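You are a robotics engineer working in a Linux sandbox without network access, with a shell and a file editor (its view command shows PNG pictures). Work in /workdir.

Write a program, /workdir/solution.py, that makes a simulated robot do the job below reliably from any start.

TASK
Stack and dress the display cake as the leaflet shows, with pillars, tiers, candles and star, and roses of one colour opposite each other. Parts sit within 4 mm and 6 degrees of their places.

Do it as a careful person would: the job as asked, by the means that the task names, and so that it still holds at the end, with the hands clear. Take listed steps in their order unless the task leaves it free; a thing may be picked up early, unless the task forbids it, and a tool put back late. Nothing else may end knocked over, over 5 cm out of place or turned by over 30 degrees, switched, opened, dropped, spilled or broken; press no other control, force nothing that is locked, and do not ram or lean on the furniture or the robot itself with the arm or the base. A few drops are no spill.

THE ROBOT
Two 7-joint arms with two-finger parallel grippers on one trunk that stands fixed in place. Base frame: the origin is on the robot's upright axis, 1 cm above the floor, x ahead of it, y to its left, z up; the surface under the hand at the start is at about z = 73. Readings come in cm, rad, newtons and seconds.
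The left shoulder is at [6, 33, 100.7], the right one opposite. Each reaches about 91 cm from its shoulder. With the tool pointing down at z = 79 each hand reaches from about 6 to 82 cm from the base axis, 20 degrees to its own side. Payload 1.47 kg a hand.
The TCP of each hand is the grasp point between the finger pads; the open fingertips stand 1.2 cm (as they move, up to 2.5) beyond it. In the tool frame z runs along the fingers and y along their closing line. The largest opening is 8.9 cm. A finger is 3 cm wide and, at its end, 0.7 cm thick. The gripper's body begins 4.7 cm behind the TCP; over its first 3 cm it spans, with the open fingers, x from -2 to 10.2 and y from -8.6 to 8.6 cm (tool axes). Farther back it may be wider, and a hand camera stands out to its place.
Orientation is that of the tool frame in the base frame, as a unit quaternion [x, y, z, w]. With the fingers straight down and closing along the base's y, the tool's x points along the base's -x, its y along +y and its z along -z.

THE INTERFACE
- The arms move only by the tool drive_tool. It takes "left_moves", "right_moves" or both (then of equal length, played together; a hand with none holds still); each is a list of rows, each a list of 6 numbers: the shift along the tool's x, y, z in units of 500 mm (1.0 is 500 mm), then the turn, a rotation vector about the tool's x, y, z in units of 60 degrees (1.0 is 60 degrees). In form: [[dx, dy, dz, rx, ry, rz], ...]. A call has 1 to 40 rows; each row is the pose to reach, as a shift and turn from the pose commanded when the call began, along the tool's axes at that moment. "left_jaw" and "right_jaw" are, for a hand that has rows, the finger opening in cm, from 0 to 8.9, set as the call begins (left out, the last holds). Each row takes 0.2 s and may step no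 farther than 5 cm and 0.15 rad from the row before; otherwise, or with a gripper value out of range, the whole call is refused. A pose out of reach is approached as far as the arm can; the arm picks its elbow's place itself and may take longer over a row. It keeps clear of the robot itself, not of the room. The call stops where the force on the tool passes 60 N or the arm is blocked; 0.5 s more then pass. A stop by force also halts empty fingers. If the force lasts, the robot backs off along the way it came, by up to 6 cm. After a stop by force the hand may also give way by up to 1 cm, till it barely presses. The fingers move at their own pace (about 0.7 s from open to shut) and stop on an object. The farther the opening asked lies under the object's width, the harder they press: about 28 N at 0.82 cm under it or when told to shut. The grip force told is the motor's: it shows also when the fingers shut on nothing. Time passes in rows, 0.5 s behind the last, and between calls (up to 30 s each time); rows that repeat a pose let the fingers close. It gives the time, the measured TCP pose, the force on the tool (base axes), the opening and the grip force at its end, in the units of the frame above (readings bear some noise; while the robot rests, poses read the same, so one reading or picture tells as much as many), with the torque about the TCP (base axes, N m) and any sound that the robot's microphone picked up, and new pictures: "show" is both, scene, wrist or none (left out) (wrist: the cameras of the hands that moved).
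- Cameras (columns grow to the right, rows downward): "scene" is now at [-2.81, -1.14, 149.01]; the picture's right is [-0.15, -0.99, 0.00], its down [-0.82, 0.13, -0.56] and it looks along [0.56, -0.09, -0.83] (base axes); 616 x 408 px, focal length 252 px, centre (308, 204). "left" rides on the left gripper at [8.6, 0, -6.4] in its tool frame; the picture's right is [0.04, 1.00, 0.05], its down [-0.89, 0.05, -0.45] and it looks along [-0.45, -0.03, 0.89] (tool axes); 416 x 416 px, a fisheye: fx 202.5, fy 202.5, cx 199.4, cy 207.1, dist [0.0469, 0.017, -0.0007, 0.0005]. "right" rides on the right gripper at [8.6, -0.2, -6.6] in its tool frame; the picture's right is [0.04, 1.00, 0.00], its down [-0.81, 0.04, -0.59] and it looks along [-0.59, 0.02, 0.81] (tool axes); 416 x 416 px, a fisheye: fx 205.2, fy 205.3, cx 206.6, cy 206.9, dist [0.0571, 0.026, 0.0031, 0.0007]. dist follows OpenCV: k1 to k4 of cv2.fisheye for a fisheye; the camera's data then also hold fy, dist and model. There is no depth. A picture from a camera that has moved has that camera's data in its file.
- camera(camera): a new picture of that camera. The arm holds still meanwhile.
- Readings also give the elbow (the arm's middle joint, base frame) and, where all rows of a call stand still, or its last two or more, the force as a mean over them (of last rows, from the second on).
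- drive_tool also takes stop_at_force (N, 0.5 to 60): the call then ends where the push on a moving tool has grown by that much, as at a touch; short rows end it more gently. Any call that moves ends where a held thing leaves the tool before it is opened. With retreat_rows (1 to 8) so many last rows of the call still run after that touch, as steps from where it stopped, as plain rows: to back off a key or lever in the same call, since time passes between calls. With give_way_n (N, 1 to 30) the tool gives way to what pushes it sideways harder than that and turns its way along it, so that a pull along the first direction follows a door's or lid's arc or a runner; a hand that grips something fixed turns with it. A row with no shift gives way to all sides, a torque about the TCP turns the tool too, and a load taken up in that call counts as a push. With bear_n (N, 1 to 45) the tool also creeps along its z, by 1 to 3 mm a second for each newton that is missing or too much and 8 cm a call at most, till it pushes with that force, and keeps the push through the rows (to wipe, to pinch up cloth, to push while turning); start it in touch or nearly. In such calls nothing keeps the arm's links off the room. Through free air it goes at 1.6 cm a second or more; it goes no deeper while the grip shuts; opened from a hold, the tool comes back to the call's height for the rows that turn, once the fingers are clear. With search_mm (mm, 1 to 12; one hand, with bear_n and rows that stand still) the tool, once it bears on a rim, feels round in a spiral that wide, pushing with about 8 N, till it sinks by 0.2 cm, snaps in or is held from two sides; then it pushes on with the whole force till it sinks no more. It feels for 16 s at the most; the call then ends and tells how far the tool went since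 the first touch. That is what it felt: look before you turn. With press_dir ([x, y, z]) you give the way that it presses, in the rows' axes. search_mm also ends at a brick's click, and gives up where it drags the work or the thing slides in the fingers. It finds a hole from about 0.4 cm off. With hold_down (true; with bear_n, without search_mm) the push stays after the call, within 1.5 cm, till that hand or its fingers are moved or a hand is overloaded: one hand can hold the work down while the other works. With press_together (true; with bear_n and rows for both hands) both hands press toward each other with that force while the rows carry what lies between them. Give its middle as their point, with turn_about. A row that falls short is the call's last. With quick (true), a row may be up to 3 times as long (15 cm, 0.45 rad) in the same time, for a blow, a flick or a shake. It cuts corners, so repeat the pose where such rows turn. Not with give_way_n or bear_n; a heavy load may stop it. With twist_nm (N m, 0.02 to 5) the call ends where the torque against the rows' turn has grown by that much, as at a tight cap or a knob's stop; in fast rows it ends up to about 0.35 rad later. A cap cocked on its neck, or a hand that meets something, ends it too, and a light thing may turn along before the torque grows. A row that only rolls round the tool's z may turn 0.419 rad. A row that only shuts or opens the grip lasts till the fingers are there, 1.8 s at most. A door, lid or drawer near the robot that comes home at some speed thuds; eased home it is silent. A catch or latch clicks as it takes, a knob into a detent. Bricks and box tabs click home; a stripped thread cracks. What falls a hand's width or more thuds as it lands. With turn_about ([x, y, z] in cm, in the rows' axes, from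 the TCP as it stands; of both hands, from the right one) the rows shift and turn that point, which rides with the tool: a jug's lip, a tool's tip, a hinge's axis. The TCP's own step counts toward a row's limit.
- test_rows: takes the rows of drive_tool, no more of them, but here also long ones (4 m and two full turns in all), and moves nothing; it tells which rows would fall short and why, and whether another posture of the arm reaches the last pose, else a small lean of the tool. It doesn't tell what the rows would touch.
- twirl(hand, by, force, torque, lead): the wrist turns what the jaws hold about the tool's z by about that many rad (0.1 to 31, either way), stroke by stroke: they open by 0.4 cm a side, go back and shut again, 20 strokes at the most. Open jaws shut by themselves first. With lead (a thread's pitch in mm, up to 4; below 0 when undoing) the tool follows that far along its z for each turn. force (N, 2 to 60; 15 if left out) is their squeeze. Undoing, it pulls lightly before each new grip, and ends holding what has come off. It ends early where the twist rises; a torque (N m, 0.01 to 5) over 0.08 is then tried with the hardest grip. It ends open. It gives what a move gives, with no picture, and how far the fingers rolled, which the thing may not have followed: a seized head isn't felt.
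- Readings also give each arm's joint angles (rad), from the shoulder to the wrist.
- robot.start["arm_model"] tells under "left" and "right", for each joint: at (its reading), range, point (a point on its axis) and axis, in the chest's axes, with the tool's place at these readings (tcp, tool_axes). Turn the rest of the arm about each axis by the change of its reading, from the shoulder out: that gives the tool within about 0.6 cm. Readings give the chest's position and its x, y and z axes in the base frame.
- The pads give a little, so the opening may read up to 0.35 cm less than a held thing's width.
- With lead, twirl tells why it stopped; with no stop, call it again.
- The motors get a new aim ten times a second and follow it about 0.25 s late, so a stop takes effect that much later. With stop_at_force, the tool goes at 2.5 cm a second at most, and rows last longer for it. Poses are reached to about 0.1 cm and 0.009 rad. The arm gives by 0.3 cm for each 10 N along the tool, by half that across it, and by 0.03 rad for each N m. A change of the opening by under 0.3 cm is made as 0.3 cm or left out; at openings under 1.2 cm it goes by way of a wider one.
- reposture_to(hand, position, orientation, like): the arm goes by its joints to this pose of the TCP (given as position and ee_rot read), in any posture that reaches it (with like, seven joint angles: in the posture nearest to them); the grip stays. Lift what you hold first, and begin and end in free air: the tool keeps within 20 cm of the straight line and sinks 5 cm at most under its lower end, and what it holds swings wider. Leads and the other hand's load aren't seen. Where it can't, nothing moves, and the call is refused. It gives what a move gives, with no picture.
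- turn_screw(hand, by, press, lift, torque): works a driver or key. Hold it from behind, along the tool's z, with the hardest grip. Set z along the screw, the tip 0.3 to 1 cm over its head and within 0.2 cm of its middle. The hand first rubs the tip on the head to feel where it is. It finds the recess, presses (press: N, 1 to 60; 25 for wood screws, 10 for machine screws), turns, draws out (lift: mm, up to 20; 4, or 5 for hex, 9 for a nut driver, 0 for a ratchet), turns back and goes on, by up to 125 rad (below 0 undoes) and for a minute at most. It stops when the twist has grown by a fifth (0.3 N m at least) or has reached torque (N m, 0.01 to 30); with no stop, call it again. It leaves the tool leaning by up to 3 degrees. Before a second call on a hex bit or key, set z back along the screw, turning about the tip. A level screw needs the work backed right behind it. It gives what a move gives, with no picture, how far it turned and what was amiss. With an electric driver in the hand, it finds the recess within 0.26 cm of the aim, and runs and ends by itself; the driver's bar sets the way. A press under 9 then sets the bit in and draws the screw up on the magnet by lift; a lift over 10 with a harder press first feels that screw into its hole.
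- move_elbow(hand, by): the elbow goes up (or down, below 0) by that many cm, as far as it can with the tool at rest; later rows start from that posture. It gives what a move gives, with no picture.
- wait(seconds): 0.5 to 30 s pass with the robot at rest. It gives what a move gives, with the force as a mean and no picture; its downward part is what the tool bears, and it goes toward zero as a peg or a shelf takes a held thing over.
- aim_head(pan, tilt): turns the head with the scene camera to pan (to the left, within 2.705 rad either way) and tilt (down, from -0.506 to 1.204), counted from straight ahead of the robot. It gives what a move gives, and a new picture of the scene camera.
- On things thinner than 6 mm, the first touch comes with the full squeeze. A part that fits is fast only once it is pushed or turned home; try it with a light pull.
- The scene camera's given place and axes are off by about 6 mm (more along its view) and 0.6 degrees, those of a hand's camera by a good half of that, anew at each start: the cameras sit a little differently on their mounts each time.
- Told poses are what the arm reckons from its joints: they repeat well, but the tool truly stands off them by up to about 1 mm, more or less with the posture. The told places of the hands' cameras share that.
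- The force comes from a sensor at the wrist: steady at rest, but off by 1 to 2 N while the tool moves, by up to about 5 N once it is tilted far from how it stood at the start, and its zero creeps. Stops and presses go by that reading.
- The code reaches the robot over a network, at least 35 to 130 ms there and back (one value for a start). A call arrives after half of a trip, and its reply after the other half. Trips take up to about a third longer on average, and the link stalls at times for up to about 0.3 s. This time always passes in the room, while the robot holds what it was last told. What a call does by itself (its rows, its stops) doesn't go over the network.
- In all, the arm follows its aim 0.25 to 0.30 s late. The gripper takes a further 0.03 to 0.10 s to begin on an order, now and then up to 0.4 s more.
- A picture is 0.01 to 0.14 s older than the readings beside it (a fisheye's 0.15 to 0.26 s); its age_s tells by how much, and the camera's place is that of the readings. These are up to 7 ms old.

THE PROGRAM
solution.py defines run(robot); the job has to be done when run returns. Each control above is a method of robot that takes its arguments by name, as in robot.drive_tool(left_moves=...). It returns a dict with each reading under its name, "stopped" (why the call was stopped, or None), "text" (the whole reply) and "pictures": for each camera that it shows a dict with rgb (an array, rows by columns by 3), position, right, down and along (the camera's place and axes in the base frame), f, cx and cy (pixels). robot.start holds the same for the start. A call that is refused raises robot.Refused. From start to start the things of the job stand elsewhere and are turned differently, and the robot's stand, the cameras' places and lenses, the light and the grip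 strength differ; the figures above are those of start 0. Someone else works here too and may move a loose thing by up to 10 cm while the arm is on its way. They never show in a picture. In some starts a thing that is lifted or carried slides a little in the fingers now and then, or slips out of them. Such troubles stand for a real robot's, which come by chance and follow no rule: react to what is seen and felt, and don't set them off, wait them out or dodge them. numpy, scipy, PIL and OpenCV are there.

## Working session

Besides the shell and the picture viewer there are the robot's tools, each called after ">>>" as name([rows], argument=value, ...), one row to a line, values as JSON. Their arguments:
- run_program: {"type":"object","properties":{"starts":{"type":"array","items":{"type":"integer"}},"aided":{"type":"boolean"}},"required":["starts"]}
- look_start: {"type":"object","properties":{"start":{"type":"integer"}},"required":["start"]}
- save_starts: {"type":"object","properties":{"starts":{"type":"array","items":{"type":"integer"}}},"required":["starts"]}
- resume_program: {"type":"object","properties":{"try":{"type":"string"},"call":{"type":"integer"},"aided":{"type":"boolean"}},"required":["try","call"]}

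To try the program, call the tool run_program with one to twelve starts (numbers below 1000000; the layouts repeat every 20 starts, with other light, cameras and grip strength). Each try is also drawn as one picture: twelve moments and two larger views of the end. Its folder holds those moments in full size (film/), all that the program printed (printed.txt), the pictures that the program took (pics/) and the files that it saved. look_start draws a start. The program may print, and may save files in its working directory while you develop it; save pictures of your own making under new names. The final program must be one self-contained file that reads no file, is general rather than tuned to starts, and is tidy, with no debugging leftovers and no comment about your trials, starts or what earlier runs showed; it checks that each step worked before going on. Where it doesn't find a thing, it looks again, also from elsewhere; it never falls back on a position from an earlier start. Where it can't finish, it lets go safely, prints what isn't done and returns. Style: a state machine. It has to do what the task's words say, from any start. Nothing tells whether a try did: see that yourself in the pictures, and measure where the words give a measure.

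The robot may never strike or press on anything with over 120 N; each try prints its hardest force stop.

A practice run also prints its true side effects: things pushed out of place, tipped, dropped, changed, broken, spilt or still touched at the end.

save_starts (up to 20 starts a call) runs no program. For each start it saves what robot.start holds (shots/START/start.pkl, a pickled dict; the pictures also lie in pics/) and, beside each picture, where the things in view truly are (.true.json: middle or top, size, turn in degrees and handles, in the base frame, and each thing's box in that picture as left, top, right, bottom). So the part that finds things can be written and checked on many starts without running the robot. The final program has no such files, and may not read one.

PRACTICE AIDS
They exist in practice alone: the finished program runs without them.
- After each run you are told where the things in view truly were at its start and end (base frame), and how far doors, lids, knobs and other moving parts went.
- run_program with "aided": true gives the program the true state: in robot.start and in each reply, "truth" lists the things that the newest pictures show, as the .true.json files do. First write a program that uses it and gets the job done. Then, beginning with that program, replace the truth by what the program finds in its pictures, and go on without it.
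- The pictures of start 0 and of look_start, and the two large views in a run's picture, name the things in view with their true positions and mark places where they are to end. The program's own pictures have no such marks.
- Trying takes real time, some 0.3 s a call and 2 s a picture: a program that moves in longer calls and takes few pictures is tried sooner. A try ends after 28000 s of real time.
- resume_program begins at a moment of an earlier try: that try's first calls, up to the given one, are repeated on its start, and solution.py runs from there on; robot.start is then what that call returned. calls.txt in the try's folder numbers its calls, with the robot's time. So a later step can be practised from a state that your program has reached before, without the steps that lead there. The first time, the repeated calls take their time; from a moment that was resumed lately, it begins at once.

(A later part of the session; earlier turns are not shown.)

>>> run_program(starts=[40,41,42,43,44,45,46,47,48,49,50,51], aided=true)

```text
start 40: the program ran to its end; ended at 1036 s after 637 calls; force stops 0; side effects: none; picture: runs/025_start40/film.png
truly, at the start (base frame, cm): bottom cake tier middle [55.7, -5.2, 76.9], turned -65.0 degrees; cake pillar middle [55.7, 24.0, 78.6], turned -153.0 degrees; cake pillar middle [61.9, 25.0, 78.6], turned 179.0 degrees; cake pillar middle [56.6, 17.8, 78.6], turned -95.0 degrees; cake pillar middle [62.9, 18.7, 78.6], turned 89.0 degrees; yellow sugar rose middle [42.9, -27.1, 75.0], turned -172.0 degrees; red sugar rose middle [41.6, -10.3, 75.0], turned -150.0 degrees; yellow sugar rose middle [59.3, -34.9, 75.0], turned -92.0 degrees; red sugar rose middle [38.7, -34.6, 75.0], turned 40.0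 degrees; middle cake tier middle [39.9, 19.1, 77.6], turned -164.0 degrees; top cake tier middle [37.7, -2.3, 75.5], turned 32.0 degrees; cake candle middle [56.6, -20.9, 78.3], turned -70.0 degrees; cake candle middle [57.5, -26.1, 78.3], turned 109.0 degrees; cake candle middle [62.8, -19.8, 78.3], turned -161.0 degrees; cake candle middle [64.6, -30.2, 78.3], turned -38.0 degrees; star topper middle [63.7, -25.0, 78.4], turned -120.0 degrees
truly, at the end (base frame, cm): bottom cake tier middle [55.7, -5.2, 76.9], turned -65.0 degrees; cake pillar middle [51.6, -3.7, 81.7], turned -175.0 degrees; cake pillar middle [54.1, -9.4, 81.7], turned 84.0 degrees; red sugar rose middle [52.8, 1.0, 80.9], turned -150.0 degrees; yellow sugar rose middle [49.4, -8.1, 80.9], turned -126.0 degrees; red sugar rose middle [58.6, -11.6, 80.9], turned 19.0 degrees; middle cake tier middle [55.7, -5.3, 89.8], turned -156.0 degrees; top cake tier middle [55.6, -5.3, 93.9], turned 32.0 degrees; cake candle middle [53.9, -1.3, 94.0], turned 170.0 degrees; cake candle middle [57.5, -9.3, 94.0], turned 65.0 degrees; cake candle middle [51.7, -7.1, 94.0], turned -26.0 degrees; cake candle middle [59.7, -3.5, 94.0], turned -145.0 degrees; star topper middle [55.6, -5.4, 98.9], turned -66.0 degrees; candy stick middle [43.6, 38.0, 76.1], turned 122.0 degrees; lollipop middle [49.5, 40.3, 76.6], turned -59.0 degrees; gingerbread man middle [46.9, 44.5, 77.0], turned -59.0 degrees
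settle 697 candle True; The cake is stacked and dressed.

start 41: the program ran to its end; ended at 1076 s after 649 calls; force stops 0; side effects: none; picture: runs/025_start41/film.png
truly, at the start (base frame, cm): bottom cake tier middle [58.2, -5.3, 78.5], turned -91.0 degrees; cake pillar middle [41.5, 22.2, 80.0], turned -78.0 degrees; cake pillar middle [47.2, 23.1, 80.0], turned 68.0 degrees; cake pillar middle [42.5, 16.5, 80.0], turned -47.0 degrees; cake pillar middle [48.1, 17.4, 80.0], turned -58.0 degrees; yellow sugar rose middle [76.6, -25.3, 76.7], turned 45.0 degrees; red sugar rose middle [71.7, 0.3, 76.7], turned -132.0 degrees; yellow sugar rose middle [75.0, -5.9, 76.7], turned 33.0 degrees; red sugar rose middle [76.4, -31.3, 76.7], turned 26.0 degrees; middle cake tier middle [59.1, 18.0, 79.1], turned -69.0 degrees; top cake tier middle [39.8, 5.0, 77.2], turned -47.0 degrees; cake candle middle [57.9, -20.4, 79.8], turned 4.0 degrees; cake candle middle [57.9, -25.2, 79.8], turned -32.0 degrees; cake candle middle [63.7, -20.5, 79.8], turned -41.0 degrees; cake candle middle [63.6, -30.1, 79.8], turned 137.0 degrees; star topper middle [63.6, -25.3, 79.8], turned 31.0 degrees
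truly, at the end (base frame, cm): bottom cake tier middle [58.2, -5.3, 78.5], turned -91.0 degrees; cake pillar middle [55.3, -2.4, 82.9], turned -75.0 degrees; cake pillar middle [55.2, -8.1, 82.9], turned 74.0 degrees; cake pillar middle [61.0, -8.2, 82.9], turned -47.0 degrees; red sugar rose middle [58.0, -11.6, 82.1], turned -109.0 degrees; yellow sugar rose middle [51.8, -5.1, 82.1], turned 33.0 degrees; red sugar rose middle [58.2, 1.1, 82.1], turned -1.0 degrees; middle cake tier middle [58.1, -5.2, 90.3], turned -91.0 degrees; top cake tier middle [58.1, -5.2, 94.0], turned -48.0 degrees; cake candle middle [58.0, -9.2, 94.1], turned -56.0 degrees; cake candle middle [58.2, -1.3, 94.1], turned 87.0 degrees; cake candle middle [54.2, -5.2, 94.1], turned -27.0 degrees; cake candle middle [62.0, -5.3, 94.1], turned 167.0 degrees; star topper middle [58.1, -5.2, 98.6], turned 89.0 degrees; candy stick middle [46.4, 42.1, 78.3], turned 10.0 degrees; lollipop middle [53.7, 36.5, 78.9], turned -87.0 degrees
settle 640 candle True; The cake is stacked and dressed.

start 42: the program ran to its end; ended at 1119 s after 656 calls; force stops 0; side effects: none; picture: runs/025_start42/film.png
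truly, at the start (base frame, cm): bottom cake tier middle [57.2, -2.9, 77.9], turned -95.0 degrees; cake pillar middle [38.0, 26.9, 79.3], turned 166.0 degrees; cake pillar middle [43.7, 27.3, 79.3], turned 109.0 degrees; cake pillar middle [38.4, 21.2, 79.3], turned 75.0 degrees; cake pillar middle [44.1, 21.6, 79.3], turned 8.0 degrees; yellow sugar rose middle [37.2, -37.7, 76.1], turned 120.0 degrees; red sugar rose middle [33.4, -8.9, 76.1], turned 123.0 degrees; yellow sugar rose middle [42.5, -9.2, 76.1], turned -159.0 degrees; red sugar rose middle [59.3, -39.8, 76.1], turned -112.0 degrees; middle cake tier middle [63.6, 19.4, 78.4], turned -80.0 degrees; top cake tier middle [42.1, 3.2, 76.5], turned 155.0 degrees; cake candle middle [52.5, -19.2, 79.1], turned -40.0 degrees; cake candle middle [53.0, -23.9, 79.1], turned 136.0 degrees; cake candle middle [58.2, -18.6, 79.1], turned -80.0 degrees; cake candle middle [59.2, -28.2, 79.1], turned -87.0 degrees; star topper middle [58.7, -23.4, 79.2], turned 168.0 degrees
truly, at the end (base frame, cm): bottom cake tier middle [57.2, -2.9, 77.9], turned -95.0 degrees; cake pillar middle [54.0, -5.4, 82.2], turned 166.0 degrees; cake pillar middle [59.7, -6.0, 82.2], turned 100.0 degrees; cake pillar middle [54.6, 0.2, 82.2], turned 69.0 degrees; yellow sugar rose middle [50.9, -2.3, 81.5], turned 155.0 degrees; red sugar rose middle [57.7, 3.4, 81.5], turned 123.0 degrees; red sugar rose middle [56.5, -9.1, 81.5], turned -34.0 degrees; middle cake tier middle [57.1, -2.9, 89.5], turned -96.0 degrees; top cake tier middle [57.1, -2.9, 93.3], turned 154.0 degrees; cake candle middle [57.6, 1.0, 93.4], turned -14.0 degrees; cake candle middle [53.2, -2.4, 93.4], turned 153.0 degrees; cake candle middle [61.0,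 -3.3, 93.4], turned -138.0 degrees; cake candle middle [56.7, -6.8, 93.4], turned -105.0 degrees; star topper middle [57.1, -2.8, 97.8], turned -97.0 degrees; candy stick middle [39.1, 41.7, 77.2], turned 112.0 degrees; lollipop middle [45.1, 42.9, 77.8], turned -68.0 degrees
settle 631 candle True; miss 662 can; miss 670 can; The cake is stacked and dressed.

start 43: the program ran to its end; ended at 1139 s after 695 calls; force stops 0; side effects: none; picture: runs/025_start43/film.png
truly, at the start (base frame, cm): bottom cake tier middle [52.0, -7.2, 76.6], turned -97.0 degrees; cake pillar middle [60.3, 14.3, 78.1], turned -75.0 degrees; cake pillar middle [66.1, 14.3, 78.1], turned -59.0 degrees; cake pillar middle [60.3, 8.5, 78.1], turned -74.0 degrees; cake pillar middle [66.1, 8.5, 78.1], turned -118.0 degrees; yellow sugar rose middle [65.5, -21.6, 74.9], turned 93.0 degrees; red sugar rose middle [34.9, -31.1, 74.9], turned 33.0 degrees; yellow sugar rose middle [29.6, -6.3, 74.9], turned -26.0 degrees; red sugar rose middle [41.8, -39.0, 74.9], turned 89.0 degrees; middle cake tier middle [45.8, 19.1, 77.2], turned -78.0 degrees; top cake tier middle [35.4, -17.2, 75.3], turned 179.0 degrees; cake candle middle [46.7, -22.7, 77.9], turned -61.0 degrees; cake candle middle [47.4, -27.4, 77.9], turned -19.0 degrees; cake candle middle [52.4, -21.9, 77.9], turned -146.0 degrees; cake candle middle [53.8, -31.4, 77.9], turned 163.0 degrees; star topper middle [53.1, -26.6, 77.9], turned -102.0 degrees
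truly, at the end (base frame, cm): bottom cake tier middle [52.0, -7.2, 76.6], turned -97.0 degrees; cake pillar middle [48.8, -9.7, 81.0], turned -83.0 degrees; red sugar rose middle [52.7, -0.9, 80.2], turned 32.0 degrees; yellow sugar rose middle [45.7, -6.5, 80.2], turned -28.0 degrees; red sugar rose middle [51.2, -13.5, 80.2], turned 151.0 degrees; middle cake tier middle [51.9, -7.2, 88.3], turned -97.0 degrees; top cake tier middle [51.9, -7.2, 92.1], turned 177.0 degrees; cake candle middle [52.4, -3.3, 92.2], turned 42.0 degrees; cake candle middle [55.8, -7.7, 92.2], turned -4.0 degrees; cake candle middle [48.0, -6.8, 92.2], turned 93.0 degrees; cake candle middle [51.5, -11.1, 92.2], turned 103.0 degrees; star topper middle [51.9, -7.2, 96.6], turned -97.0 degrees; lollipop middle [44.1, 35.1, 77.1], turned -130.0 degrees; lollipop middle [47.1, 38.7, 77.1], turned -130.0 degrees; candy stick middle [42.5, 44.1, 76.5], turned 130.0 degrees; short tree half middle [50.1, 32.3, 77.1], turned -130.0 degrees
The cake is stacked and dressed.

start 44: the program ran to its end; ended at 1001 s after 616 calls; force stops 0; side effects: none; picture: runs/025_start44/film.png
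truly, at the start (base frame, cm): bottom cake tier middle [53.3, -3.4, 76.6], turned 93.0 degrees; cake pillar middle [60.5, 22.1, 78.1], turned -78.0 degrees; cake pillar middle [66.3, 22.7, 78.1], turned 68.0 degrees; cake pillar middle [61.2, 16.4, 78.1], turned 145.0 degrees; cake pillar middle [66.9, 17.0, 78.1], turned -92.0 degrees; yellow sugar rose middle [36.2, -1.2, 74.9], turned -133.0 degrees; red sugar rose middle [62.1, -14.8, 74.9], turned 9.0 degrees; yellow sugar rose middle [42.9, -21.3, 74.9], turned 130.0 degrees; red sugar rose middle [60.0, -41.0, 74.9], turned 134.0 degrees; middle cake tier middle [46.7, 16.4, 77.2], turned -94.0 degrees; top cake tier middle [40.8, -29.9, 75.3], turned 97.0 degrees; cake candle middle [60.4, -21.4, 77.9], turned 64.0 degrees; cake candle middle [60.1, -26.2, 77.9], turned 135.0 degrees; cake candle middle [66.2, -21.9, 77.9], turned -37.0 degrees; cake candle middle [65.4, -31.4, 77.9], turned 123.0 degrees; star topper middle [65.8, -26.6, 77.9], turned -102.0 degrees
truly, at the end (base frame, cm): bottom cake tier middle [53.3, -3.4, 76.6], turned 93.0 degrees; cake pillar middle [50.5, -6.4, 81.0], turned -102.0 degrees; cake pillar middle [50.3, -0.8, 81.0], turned 75.0 degrees; cake pillar middle [56.3, -6.1, 81.0], turned -102.0 degrees; yellow sugar rose middle [47.0, -3.8, 80.2], turned -136.0 degrees; red sugar rose middle [53.7, -9.7, 80.2], turned 18.0 degrees; red sugar rose middle [52.9, 2.9, 80.2], turned -107.0 degrees; middle cake tier middle [53.3, -3.5, 88.3], turned -88.0 degrees; top cake tier middle [53.3, -3.4, 92.0], turned 99.0 degrees; cake candle middle [53.2, 0.5, 92.1], turned -5.0 degrees; cake candle middle [53.4, -7.3, 92.1], turned 82.0 degrees; cake candle middle [49.4,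 -3.6, 92.1], turned 30.0 degrees; cake candle middle [57.2, -3.3, 92.1], turned -170.0 degrees; star topper middle [53.3, -3.5, 96.6], turned -88.0 degrees; candy stick middle [38.9, 41.5, 76.3], turned 38.0 degrees; lollipop middle [45.5, 42.3, 76.8], turned -73.0 degrees
The cake is stacked and dressed.

start 45: the program ran to its end; ended at 973 s after 624 calls; force stops 0; side effects: none; picture: runs/025_start45/film.png
truly, at the start (base frame, cm): bottom cake tier middle [61.1, -4.8, 78.0], turned -75.0 degrees; cake pillar middle [60.2, 17.0, 79.4], turned 61.0 degrees; cake pillar middle [66.0, 16.7, 79.4], turned -121.0 degrees; cake pillar middle [59.9, 11.2, 79.4], turned -59.0 degrees; cake pillar middle [65.7, 10.9, 79.4], turned 94.0 degrees; yellow sugar rose middle [45.4, 0.8, 76.2], turned 56.0 degrees; red sugar rose middle [55.2, -17.1, 76.2], turned -111.0 degrees; yellow sugar rose middle [83.9, -34.1, 76.2], turned 58.0 degrees; red sugar rose middle [40.3, -8.9, 76.2], turned 95.0 degrees; middle cake tier middle [45.0, 17.8, 78.5], turned -66.0 degrees; top cake tier middle [42.6, -19.4, 76.6], turned -110.0 degrees; cake candle middle [56.9, -22.7, 79.2], turned 114.0 degrees; cake candle middle [58.1, -27.4, 79.2], turned -44.0 degrees; cake candle middle [62.5, -21.3, 79.2], turned -18.0 degrees; cake candle middle [64.9, -30.6, 79.2], turned -173.0 degrees; star topper middle [63.7, -25.9, 79.2], turned 56.0 degrees
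truly, at the end (base frame, cm): bottom cake tier middle [61.2, -4.8, 78.0], turned -75.0 degrees; cake pillar middle [64.7, -6.8, 82.3], turned 48.0 degrees; cake pillar middle [63.2, -1.3, 82.3], turned -131.0 degrees; cake pillar middle [59.1, -8.3, 82.3], turned -58.0 degrees; cake pillar middle [57.6, -2.8, 82.3], turned 90.0 degrees; yellow sugar rose middle [67.3, -3.1, 81.6], turned 49.0 degrees; red sugar rose middle [59.5, 1.3, 81.6], turned -72.0 degrees; yellow sugar rose middle [55.0, -6.5, 81.6], turned 57.0 degrees; red sugar rose middle [62.7, -10.9, 81.6], turned 88.0 degrees; middle cake tier middle [61.1, -4.8, 89.7], turned -74.0 degrees; top cake tier middle [61.1, -4.8, 93.4], turned -112.0 degrees; cake candle middle [60.1, -1.0, 93.5], turned 56.0 degrees; cake candle middle [62.1, -8.5, 93.5], turned -87.0 degrees; cake candle middle [57.4, -5.8, 93.5], turned -138.0 degrees; cake candle middle [64.9, -3.7, 93.5], turned -146.0 degrees; star topper middle [61.1, -4.8, 98.0], turned 105.0 degrees
settle 686 candle True; The cake is stacked and dressed.

start 46: the program ran to its end; ended at 1030 s after 650 calls; force stops 0; side effects: none; picture: runs/025_start46/film.png
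truly, at the start (base frame, cm): bottom cake tier middle [57.2, -8.9, 78.3], turned -87.0 degrees; cake pillar middle [57.6, -25.8, 79.8], turned -51.0 degrees; cake pillar middle [62.8, -28.3, 79.8], turned -169.0 degrees; cake pillar middle [55.1, -30.9, 79.8], turned -41.0 degrees; cake pillar middle [60.3, -33.5, 79.8], turned -122.0 degrees; yellow sugar rose middle [39.3, -3.6, 76.5], turned -67.0 degrees; red sugar rose middle [71.0, -8.3, 76.5], turned 166.0 degrees; yellow sugar rose middle [53.3, -45.1, 76.5], turned 171.0 degrees; red sugar rose middle [44.4, -25.9, 76.5], turned 29.0 degrees; middle cake tier middle [48.2, 15.6, 78.9], turned -48.0 degrees; top cake tier middle [37.9, -40.0, 76.9], turned -137.0 degrees; cake candle middle [69.0, 12.7, 79.5], turned 84.0 degrees; cake candle middle [65.8, 9.0, 79.5], turned 142.0 degrees; cake candle middle [73.3, 8.9, 79.5], turned 51.0 degrees; cake candle middle [67.0, 1.6, 79.5], turned 24.0 degrees; star topper middle [70.2, 5.3, 79.6], turned -37.0 degrees
truly, at the end (base frame, cm): bottom cake tier middle [57.2, -8.9, 78.3], turned -87.0 degrees; cake pillar middle [54.2, -6.2, 82.7], turned -50.0 degrees; cake pillar middle [54.5, -11.8, 82.7], turned -163.0 degrees; yellow sugar rose middle [63.6, -8.6, 81.9], turned -76.0 degrees; red sugar rose middle [56.9, -2.6, 81.9], turned -46.0 degrees; yellow sugar rose middle [50.9, -9.2, 81.9], turned 170.0 degrees; red sugar rose middle [57.5, -15.2, 81.9], turned 41.0 degrees; middle cake tier middle [57.2, -8.9, 90.0], turned -87.0 degrees; top cake tier middle [57.2, -8.9, 93.7], turned -154.0 degrees; cake candle middle [61.1, -8.7, 93.8], turned 78.0 degrees; cake candle middle [57.0, -5.0, 93.8], turned 110.0 degrees; cake candle middle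 [57.4, -12.8, 93.8], turned -35.0 degrees; cake candle middle [53.3, -9.1, 93.8], turned 127.0 degrees; star topper middle [57.2, -8.9, 98.3], turned -87.0 degrees; candy stick middle [50.2, 36.7, 78.1], turned 34.0 degrees; lollipop middle [57.2, 34.9, 78.8], turned -94.0 degrees
The cake is stacked and dressed.

start 47: the program ran to its end; ended at 1129 s after 649 calls; force stops 0; side effects: none; picture: runs/025_start47/film.png
truly, at the start (base frame, cm): bottom cake tier middle [50.4, -1.0, 77.8], turned -105.0 degrees; cake pillar middle [48.2, 26.7, 79.5], turned -76.0 degrees; cake pillar middle [54.1, 24.3, 79.5], turned -161.0 degrees; cake pillar middle [45.9, 20.8, 79.5], turned -106.0 degrees; cake pillar middle [51.8, 18.4, 79.5], turned 150.0 degrees; yellow sugar rose middle [53.0, -40.5, 75.9], turned -5.0 degrees; red sugar rose middle [40.2, -40.5, 75.9], turned -89.0 degrees; yellow sugar rose middle [25.3, -15.9, 75.9], turned -114.0 degrees; red sugar rose middle [32.4, -14.2, 75.9], turned -10.0 degrees; middle cake tier middle [33.3, 20.3, 78.5], turned 92.0 degrees; top cake tier middle [32.2, -24.3, 76.3], turned 6.0 degrees; cake candle middle [49.1, -18.0, 79.2], turned 130.0 degrees; cake candle middle [48.9, -23.3, 79.2], turned 28.0 degrees; cake candle middle [55.4, -18.2, 79.2], turned 125.0 degrees; cake candle middle [55.1, -28.8, 79.2], turned -23.0 degrees; star topper middle [55.3, -23.5, 79.3], turned -107.0 degrees
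truly, at the end (base frame, cm): bottom cake tier middle [50.4, -1.0, 77.8], turned -105.0 degrees; cake pillar middle [46.5, -3.2, 82.6], turned -91.0 degrees; cake pillar middle [52.6, -4.9, 82.6], turned -110.0 degrees; yellow sugar rose middle [43.7, 0.8, 81.8], turned 76.0 degrees; red sugar rose middle [48.6, -7.8, 81.8], turned -24.0 degrees; yellow sugar rose middle [57.2, -2.9, 81.8], turned -109.0 degrees; red sugar rose middle [52.3, 5.7, 81.8], turned -13.0 degrees; middle cake tier middle [50.3, -1.0, 90.7], turned 75.0 degrees; top cake tier middle [50.3, -1.0, 94.8], turned 6.0 degrees; cake candle middle [49.2, -5.2, 95.0], turned -137.0 degrees; cake candle middle [54.5, -2.1, 95.0], turned 45.0 degrees; cake candle middle [46.2, 0.1, 95.0], turned 140.0 degrees; cake candle middle [51.5, 3.2, 95.0], turned 99.0 degrees; star topper middle [50.3, -1.0, 99.9], turned -105.0 degrees; lollipop middle [36.6, 37.9, 77.3], turned -81.0 degrees; lollipop middle [37.2, 33.9, 77.3], turned -81.0 degrees
The cake is stacked and dressed.

start 48: the program ran to its end; ended at 1263 s after 761 calls; force stops 0; side effects: none; picture: runs/025_start48/film.png
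truly, at the start (base frame, cm): bottom cake tier middle [57.2, -9.0, 78.0], turned -100.0 degrees; cake pillar middle [59.5, 17.9, 79.7], turned 5.0 degrees; cake pillar middle [65.2, 20.8, 79.7], turned 179.0 degrees; cake pillar middle [62.4, 12.2, 79.7], turned 22.0 degrees; cake pillar middle [68.1, 15.0, 79.7], turned 126.0 degrees; red sugar rose middle [67.9, -24.1, 76.0], turned -52.0 degrees; yellow sugar rose middle [42.9, 5.5, 76.0], turned -9.0 degrees; red sugar rose middle [47.5, -41.6, 76.0], turned -113.0 degrees; yellow sugar rose middle [43.1, -13.0, 76.0], turned -20.0 degrees; middle cake tier middle [45.5, 19.7, 78.6], turned -73.0 degrees; top cake tier middle [38.4, -23.3, 76.5], turned -162.0 degrees; cake candle middle [53.0, -24.4, 79.4], turned 20.0 degrees; cake candle middle [53.0, -29.7, 79.4], turned 133.0 degrees; cake candle middle [59.3, -24.3, 79.4], turned 91.0 degrees; cake candle middle [59.5, -35.0, 79.4], turned -79.0 degrees; star topper middle [59.4, -29.6, 79.4], turned -14.0 degrees
truly, at the end (base frame, cm): bottom cake tier middle [57.2, -9.0, 78.0], turned -100.0 degrees; cake pillar middle [59.7, -12.6, 82.9], turned 5.0 degrees; cake pillar middle [53.4, -11.5, 82.9], turned 18.0 degrees; cake pillar middle [54.5, -5.3, 82.9], turned 123.0 degrees; yellow sugar rose middle [58.4, -2.1, 82.0], turned -11.0 degrees; red sugar rose middle [50.3, -7.7, 82.0], turned -95.0 degrees; yellow sugar rose middle [55.9, -15.9, 82.0], turned 89.0 degrees; middle cake tier middle [57.1, -8.9, 91.0], turned -100.0 degrees; top cake tier middle [57.1, -8.9, 95.2], turned -161.0 degrees; cake candle middle [61.4, -9.6, 95.3], turned -36.0 degrees; cake candle middle [52.9, -8.1, 95.3], turned 153.0 degrees; cake candle middle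 [57.9, -4.6, 95.3], turned -55.0 degrees; cake candle middle [56.4, -13.2, 95.3], turned 137.0 degrees; star topper middle [57.1, -8.9, 100.2], turned -99.0 degrees; pick holder middle [52.9, -29.8, 75.5], turned -89.0 degrees; candy stick middle [55.4, 39.8, 77.0], turned 101.0 degrees
carry: the right arm was stopped (right hand): the held thing left the tool; the commanded pose is now the measured one
  @ 498 501; The cake is stacked and dressed.

start 49: the program ran to its end; ended at 1049 s after 638 calls; force stops 0; side effects: none; picture: runs/025_start49/film.png
truly, at the start (base frame, cm): bottom cake tier middle [53.0, -2.7, 77.8], turned -75.0 degrees; cake pillar middle [56.7, 25.0, 79.3], turned -74.0 degrees; cake pillar middle [62.5, 25.7, 79.3], turned 123.0 degrees; cake pillar middle [57.4, 19.2, 79.3], turned -134.0 degrees; cake pillar middle [63.2, 19.9, 79.3], turned 92.0 degrees; red sugar rose middle [70.0, 12.8, 76.0], turned -10.0 degrees; yellow sugar rose middle [39.6, -34.9, 76.0], turned -45.0 degrees; red sugar rose middle [44.9, -29.1, 76.0], turned 173.0 degrees; yellow sugar rose middle [39.0, -8.0, 76.0], turned -131.0 degrees; middle cake tier middle [46.4, 19.0, 78.3], turned 107.0 degrees; top cake tier middle [44.1, -17.1, 76.4], turned 12.0 degrees; cake candle middle [59.6, -21.1, 79.0], turned -138.0 degrees; cake candle middle [61.9, -25.4, 79.0], turned 142.0 degrees; cake candle middle [64.8, -18.4, 79.0], turned -28.0 degrees; cake candle middle [69.3, -27.0, 79.0], turned -72.0 degrees; star topper middle [67.1, -22.7, 79.1], turned 16.0 degrees
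truly, at the end (base frame, cm): bottom cake tier middle [53.0, -2.7, 77.8], turned -75.0 degrees; cake pillar middle [50.9, -6.2, 82.2], turned -32.0 degrees; cake pillar middle [49.4, -0.7, 82.2], turned 121.0 degrees; yellow sugar rose middle [51.3, 3.5, 81.4], turned -49.0 degrees; red sugar rose middle [46.8, -4.4, 81.4], turned 175.0 degrees; yellow sugar rose middle [54.6, -8.9, 81.4], turned -134.0 degrees; middle cake tier middle [53.0, -2.7, 89.6], turned 105.0 degrees; top cake tier middle [53.0, -2.7, 93.4], turned 11.0 degrees; cake candle middle [52.0, 1.2, 93.5], turned 165.0 degrees; cake candle middle [49.1, -3.7, 93.5], turned -67.0 degrees; cake candle middle [54.0, -6.5, 93.5], turned -45.0 degrees; cake candle middle [56.9, -1.6, 93.5], turned 169.0 degrees; star topper middle [53.0, -2.7, 98.0], turned 104.0 degrees; candy stick middle [43.3, 46.2, 77.1], turned 169.0 degrees; lollipop middle [50.7, 42.8, 77.6], turned -74.0 degrees; lollipop middle [49.5, 46.8, 77.6], turned -74.0 degrees
settle 591 candle True; The cake is stacked and dressed.

start 50: the program ran to its end; ended at 1610 s after 1093 calls; force stops 0; side effects: none; picture: runs/025_start50/film.png
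truly, at the start (base frame, cm): bottom cake tier middle [65.3, -3.4, 78.0], turned -73.0 degrees; cake pillar middle [59.6, -22.9, 79.5], turned -86.0 degrees; cake pillar middle [65.0, -25.2, 79.5], turned 142.0 degrees; cake pillar middle [57.3, -28.2, 79.5], turned -116.0 degrees; cake pillar middle [62.6, -30.5, 79.5], turned -96.0 degrees; yellow sugar rose middle [50.4, -7.4, 76.2], turned -153.0 degrees; red sugar rose middle [50.5, -16.9, 76.2], turned 16.0 degrees; yellow sugar rose middle [54.8, -36.3, 76.2], turned 150.0 degrees; red sugar rose middle [69.8, -36.5, 76.2], turned -160.0 degrees; middle cake tier middle [52.0, 19.4, 78.5], turned -91.0 degrees; top cake tier middle [50.6, 5.8, 76.6], turned -79.0 degrees; cake candle middle [77.1, 19.7, 79.2], turned 102.0 degrees; cake candle middle [72.6, 21.5, 79.2], turned 149.0 degrees; cake candle middle [74.9, 14.3, 79.2], turned -24.0 degrees; cake candle middle [65.9, 17.9, 79.2], turned -45.0 degrees; star topper middle [70.4, 16.1, 79.3], turned -22.0 degrees
truly, at the end (base frame, cm): bottom cake tier middle [65.3, -3.4, 78.0], turned -73.0 degrees; cake pillar middle [61.6, -1.5, 82.4], turned -45.0 degrees; cake pillar middle [63.3, -7.1, 82.4], turned -28.0 degrees; red sugar rose middle [67.2, -9.6, 81.6], turned 48.0 degrees; yellow sugar rose middle [59.2, -5.3, 81.6], turned 93.0 degrees; red sugar rose middle [63.5, 2.7, 81.6], turned -94.0 degrees; middle cake tier middle [65.3, -3.5, 89.8], turned -163.0 degrees; top cake tier middle [65.3, -3.4, 93.6], turned -77.0 degrees; cake candle middle [64.0, 0.3, 93.7], turned -10.0 degrees; cake candle middle [69.1, -2.3, 93.7], turned 115.0 degrees; cake candle middle [61.4, -4.6, 93.7], turned 15.0 degrees; cake candle middle [66.5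, -7.3, 93.7], turned 46.0 degrees; star topper middle [65.3, -3.5, 98.2], turned -73.0 degrees; candy stick middle [52.2, 42.3, 77.7], turned 111.0 degrees; lollipop middle [59.5, 37.1, 78.3], turned -84.0 degrees; lollipop middle [59.1, 41.7, 78.3], turned -84.0 degrees
miss 596 can; miss 605 can; miss 614 can; exam 671 [ 0.31 -0.04 -0.23]; miss 729 can; alarm 732 can; exam 787 [-0.01 -0.   -0.05]; miss 798 can; miss 806 can; exam 861 [-0.01 -0.02  0.04]; miss 872 can; miss 921 can; alarm 924 can; exam 981 [ 0.16 -0.05 -0.11]; miss 992 can; miss 1000 can; exam 1057 [ 0.   -0.06 -0.01]; The cake is stacked and dressed.

start 51: the program ran to its end; ended at 1406 s after 868 calls; force stops 0; side effects: none; picture: runs/025_start51/film.png
truly, at the start (base frame, cm): bottom cake tier middle [49.8, -4.0, 77.6], turned -91.0 degrees; cake pillar middle [41.8, -27.4, 79.3], turned -157.0 degrees; cake pillar middle [48.0, -25.6, 79.3], turned 82.0 degrees; cake pillar middle [43.6, -33.6, 79.3], turned 27.0 degrees; cake pillar middle [49.8, -31.8, 79.3], turned 44.0 degrees; red sugar rose middle [62.5, -19.0, 75.6], turned -118.0 degrees; yellow sugar rose middle [27.2, -5.5, 75.6], turned 174.0 degrees; red sugar rose middle [30.5, -14.8, 75.6], turned 80.0 degrees; yellow sugar rose middle [62.3, -25.1, 75.6], turned -137.0 degrees; middle cake tier middle [35.4, 22.3, 78.3], turned -71.0 degrees; top cake tier middle [31.1, -24.3, 76.1], turned 167.0 degrees; cake candle middle [52.7, 23.9, 79.0], turned -22.0 degrees; cake candle middle [53.1, 18.5, 79.0], turned 104.0 degrees; cake candle middle [59.2, 24.3, 79.0], turned 83.0 degrees; cake candle middle [60.0, 13.5, 79.0], turned 119.0 degrees; star topper middle [59.6, 18.9, 79.1], turned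 93.0 degrees
truly, at the end (base frame, cm): bottom cake tier middle [49.8, -4.0, 77.6], turned -91.0 degrees; cake pillar middle [46.6, -0.7, 82.5], turned 80.0 degrees; cake pillar middle [46.5, -7.1, 82.5], turned 44.0 degrees; red sugar rose middle [57.0, -4.1, 81.7], turned -165.0 degrees; yellow sugar rose middle [49.9, 3.1, 81.7], turned 172.0 degrees; red sugar rose middle [42.7, -3.9, 81.7], turned 81.0 degrees; yellow sugar rose middle [49.7, -11.2, 81.7], turned -100.0 degrees; middle cake tier middle [49.8, -4.0, 90.8], turned -91.0 degrees; top cake tier middle [49.8, -4.0, 95.0], turned 168.0 degrees; cake candle middle [54.2, -4.1, 95.1], turned -58.0 degrees; cake candle middle [49.8, 0.4, 95.1], turned 173.0 degrees; cake candle middle [49.7, -8.4, 95.1], turned -131.0 degrees; cake candle middle [45.3, -4.0, 95.1], turned -156.0 degrees; star topper middle [49.8, -3.9, 100.2], turned 89.0 degrees; lollipop middle [41.5, 36.7, 77.4], turned -104.0 degrees; lollipop middle [42.6, 41.0, 77.4], turned -104.0 degrees
grasp: the yellow rose is no longer where it was
  @ 185 189; pursue 208 LOCATE [np.float64(0.2)]; locate: no room to take the yellow rose
  @ 208 216; pursue 234 LOCATE [np.float64(0.22)]; locate: no room to take the yellow rose
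  @ 234 242; pursue 259 LOCATE [np.float64(0.15)]; locate: no room to take the yellow rose
  @ 259 270; pursue 306 CHOOSE []; set_down: the yellow rose had to be set down
  @ 363 370; pursue 400 CHOOSE []; exam 482 [-0.18  0.11  0.12]; The cake is stacked and dressed.
```

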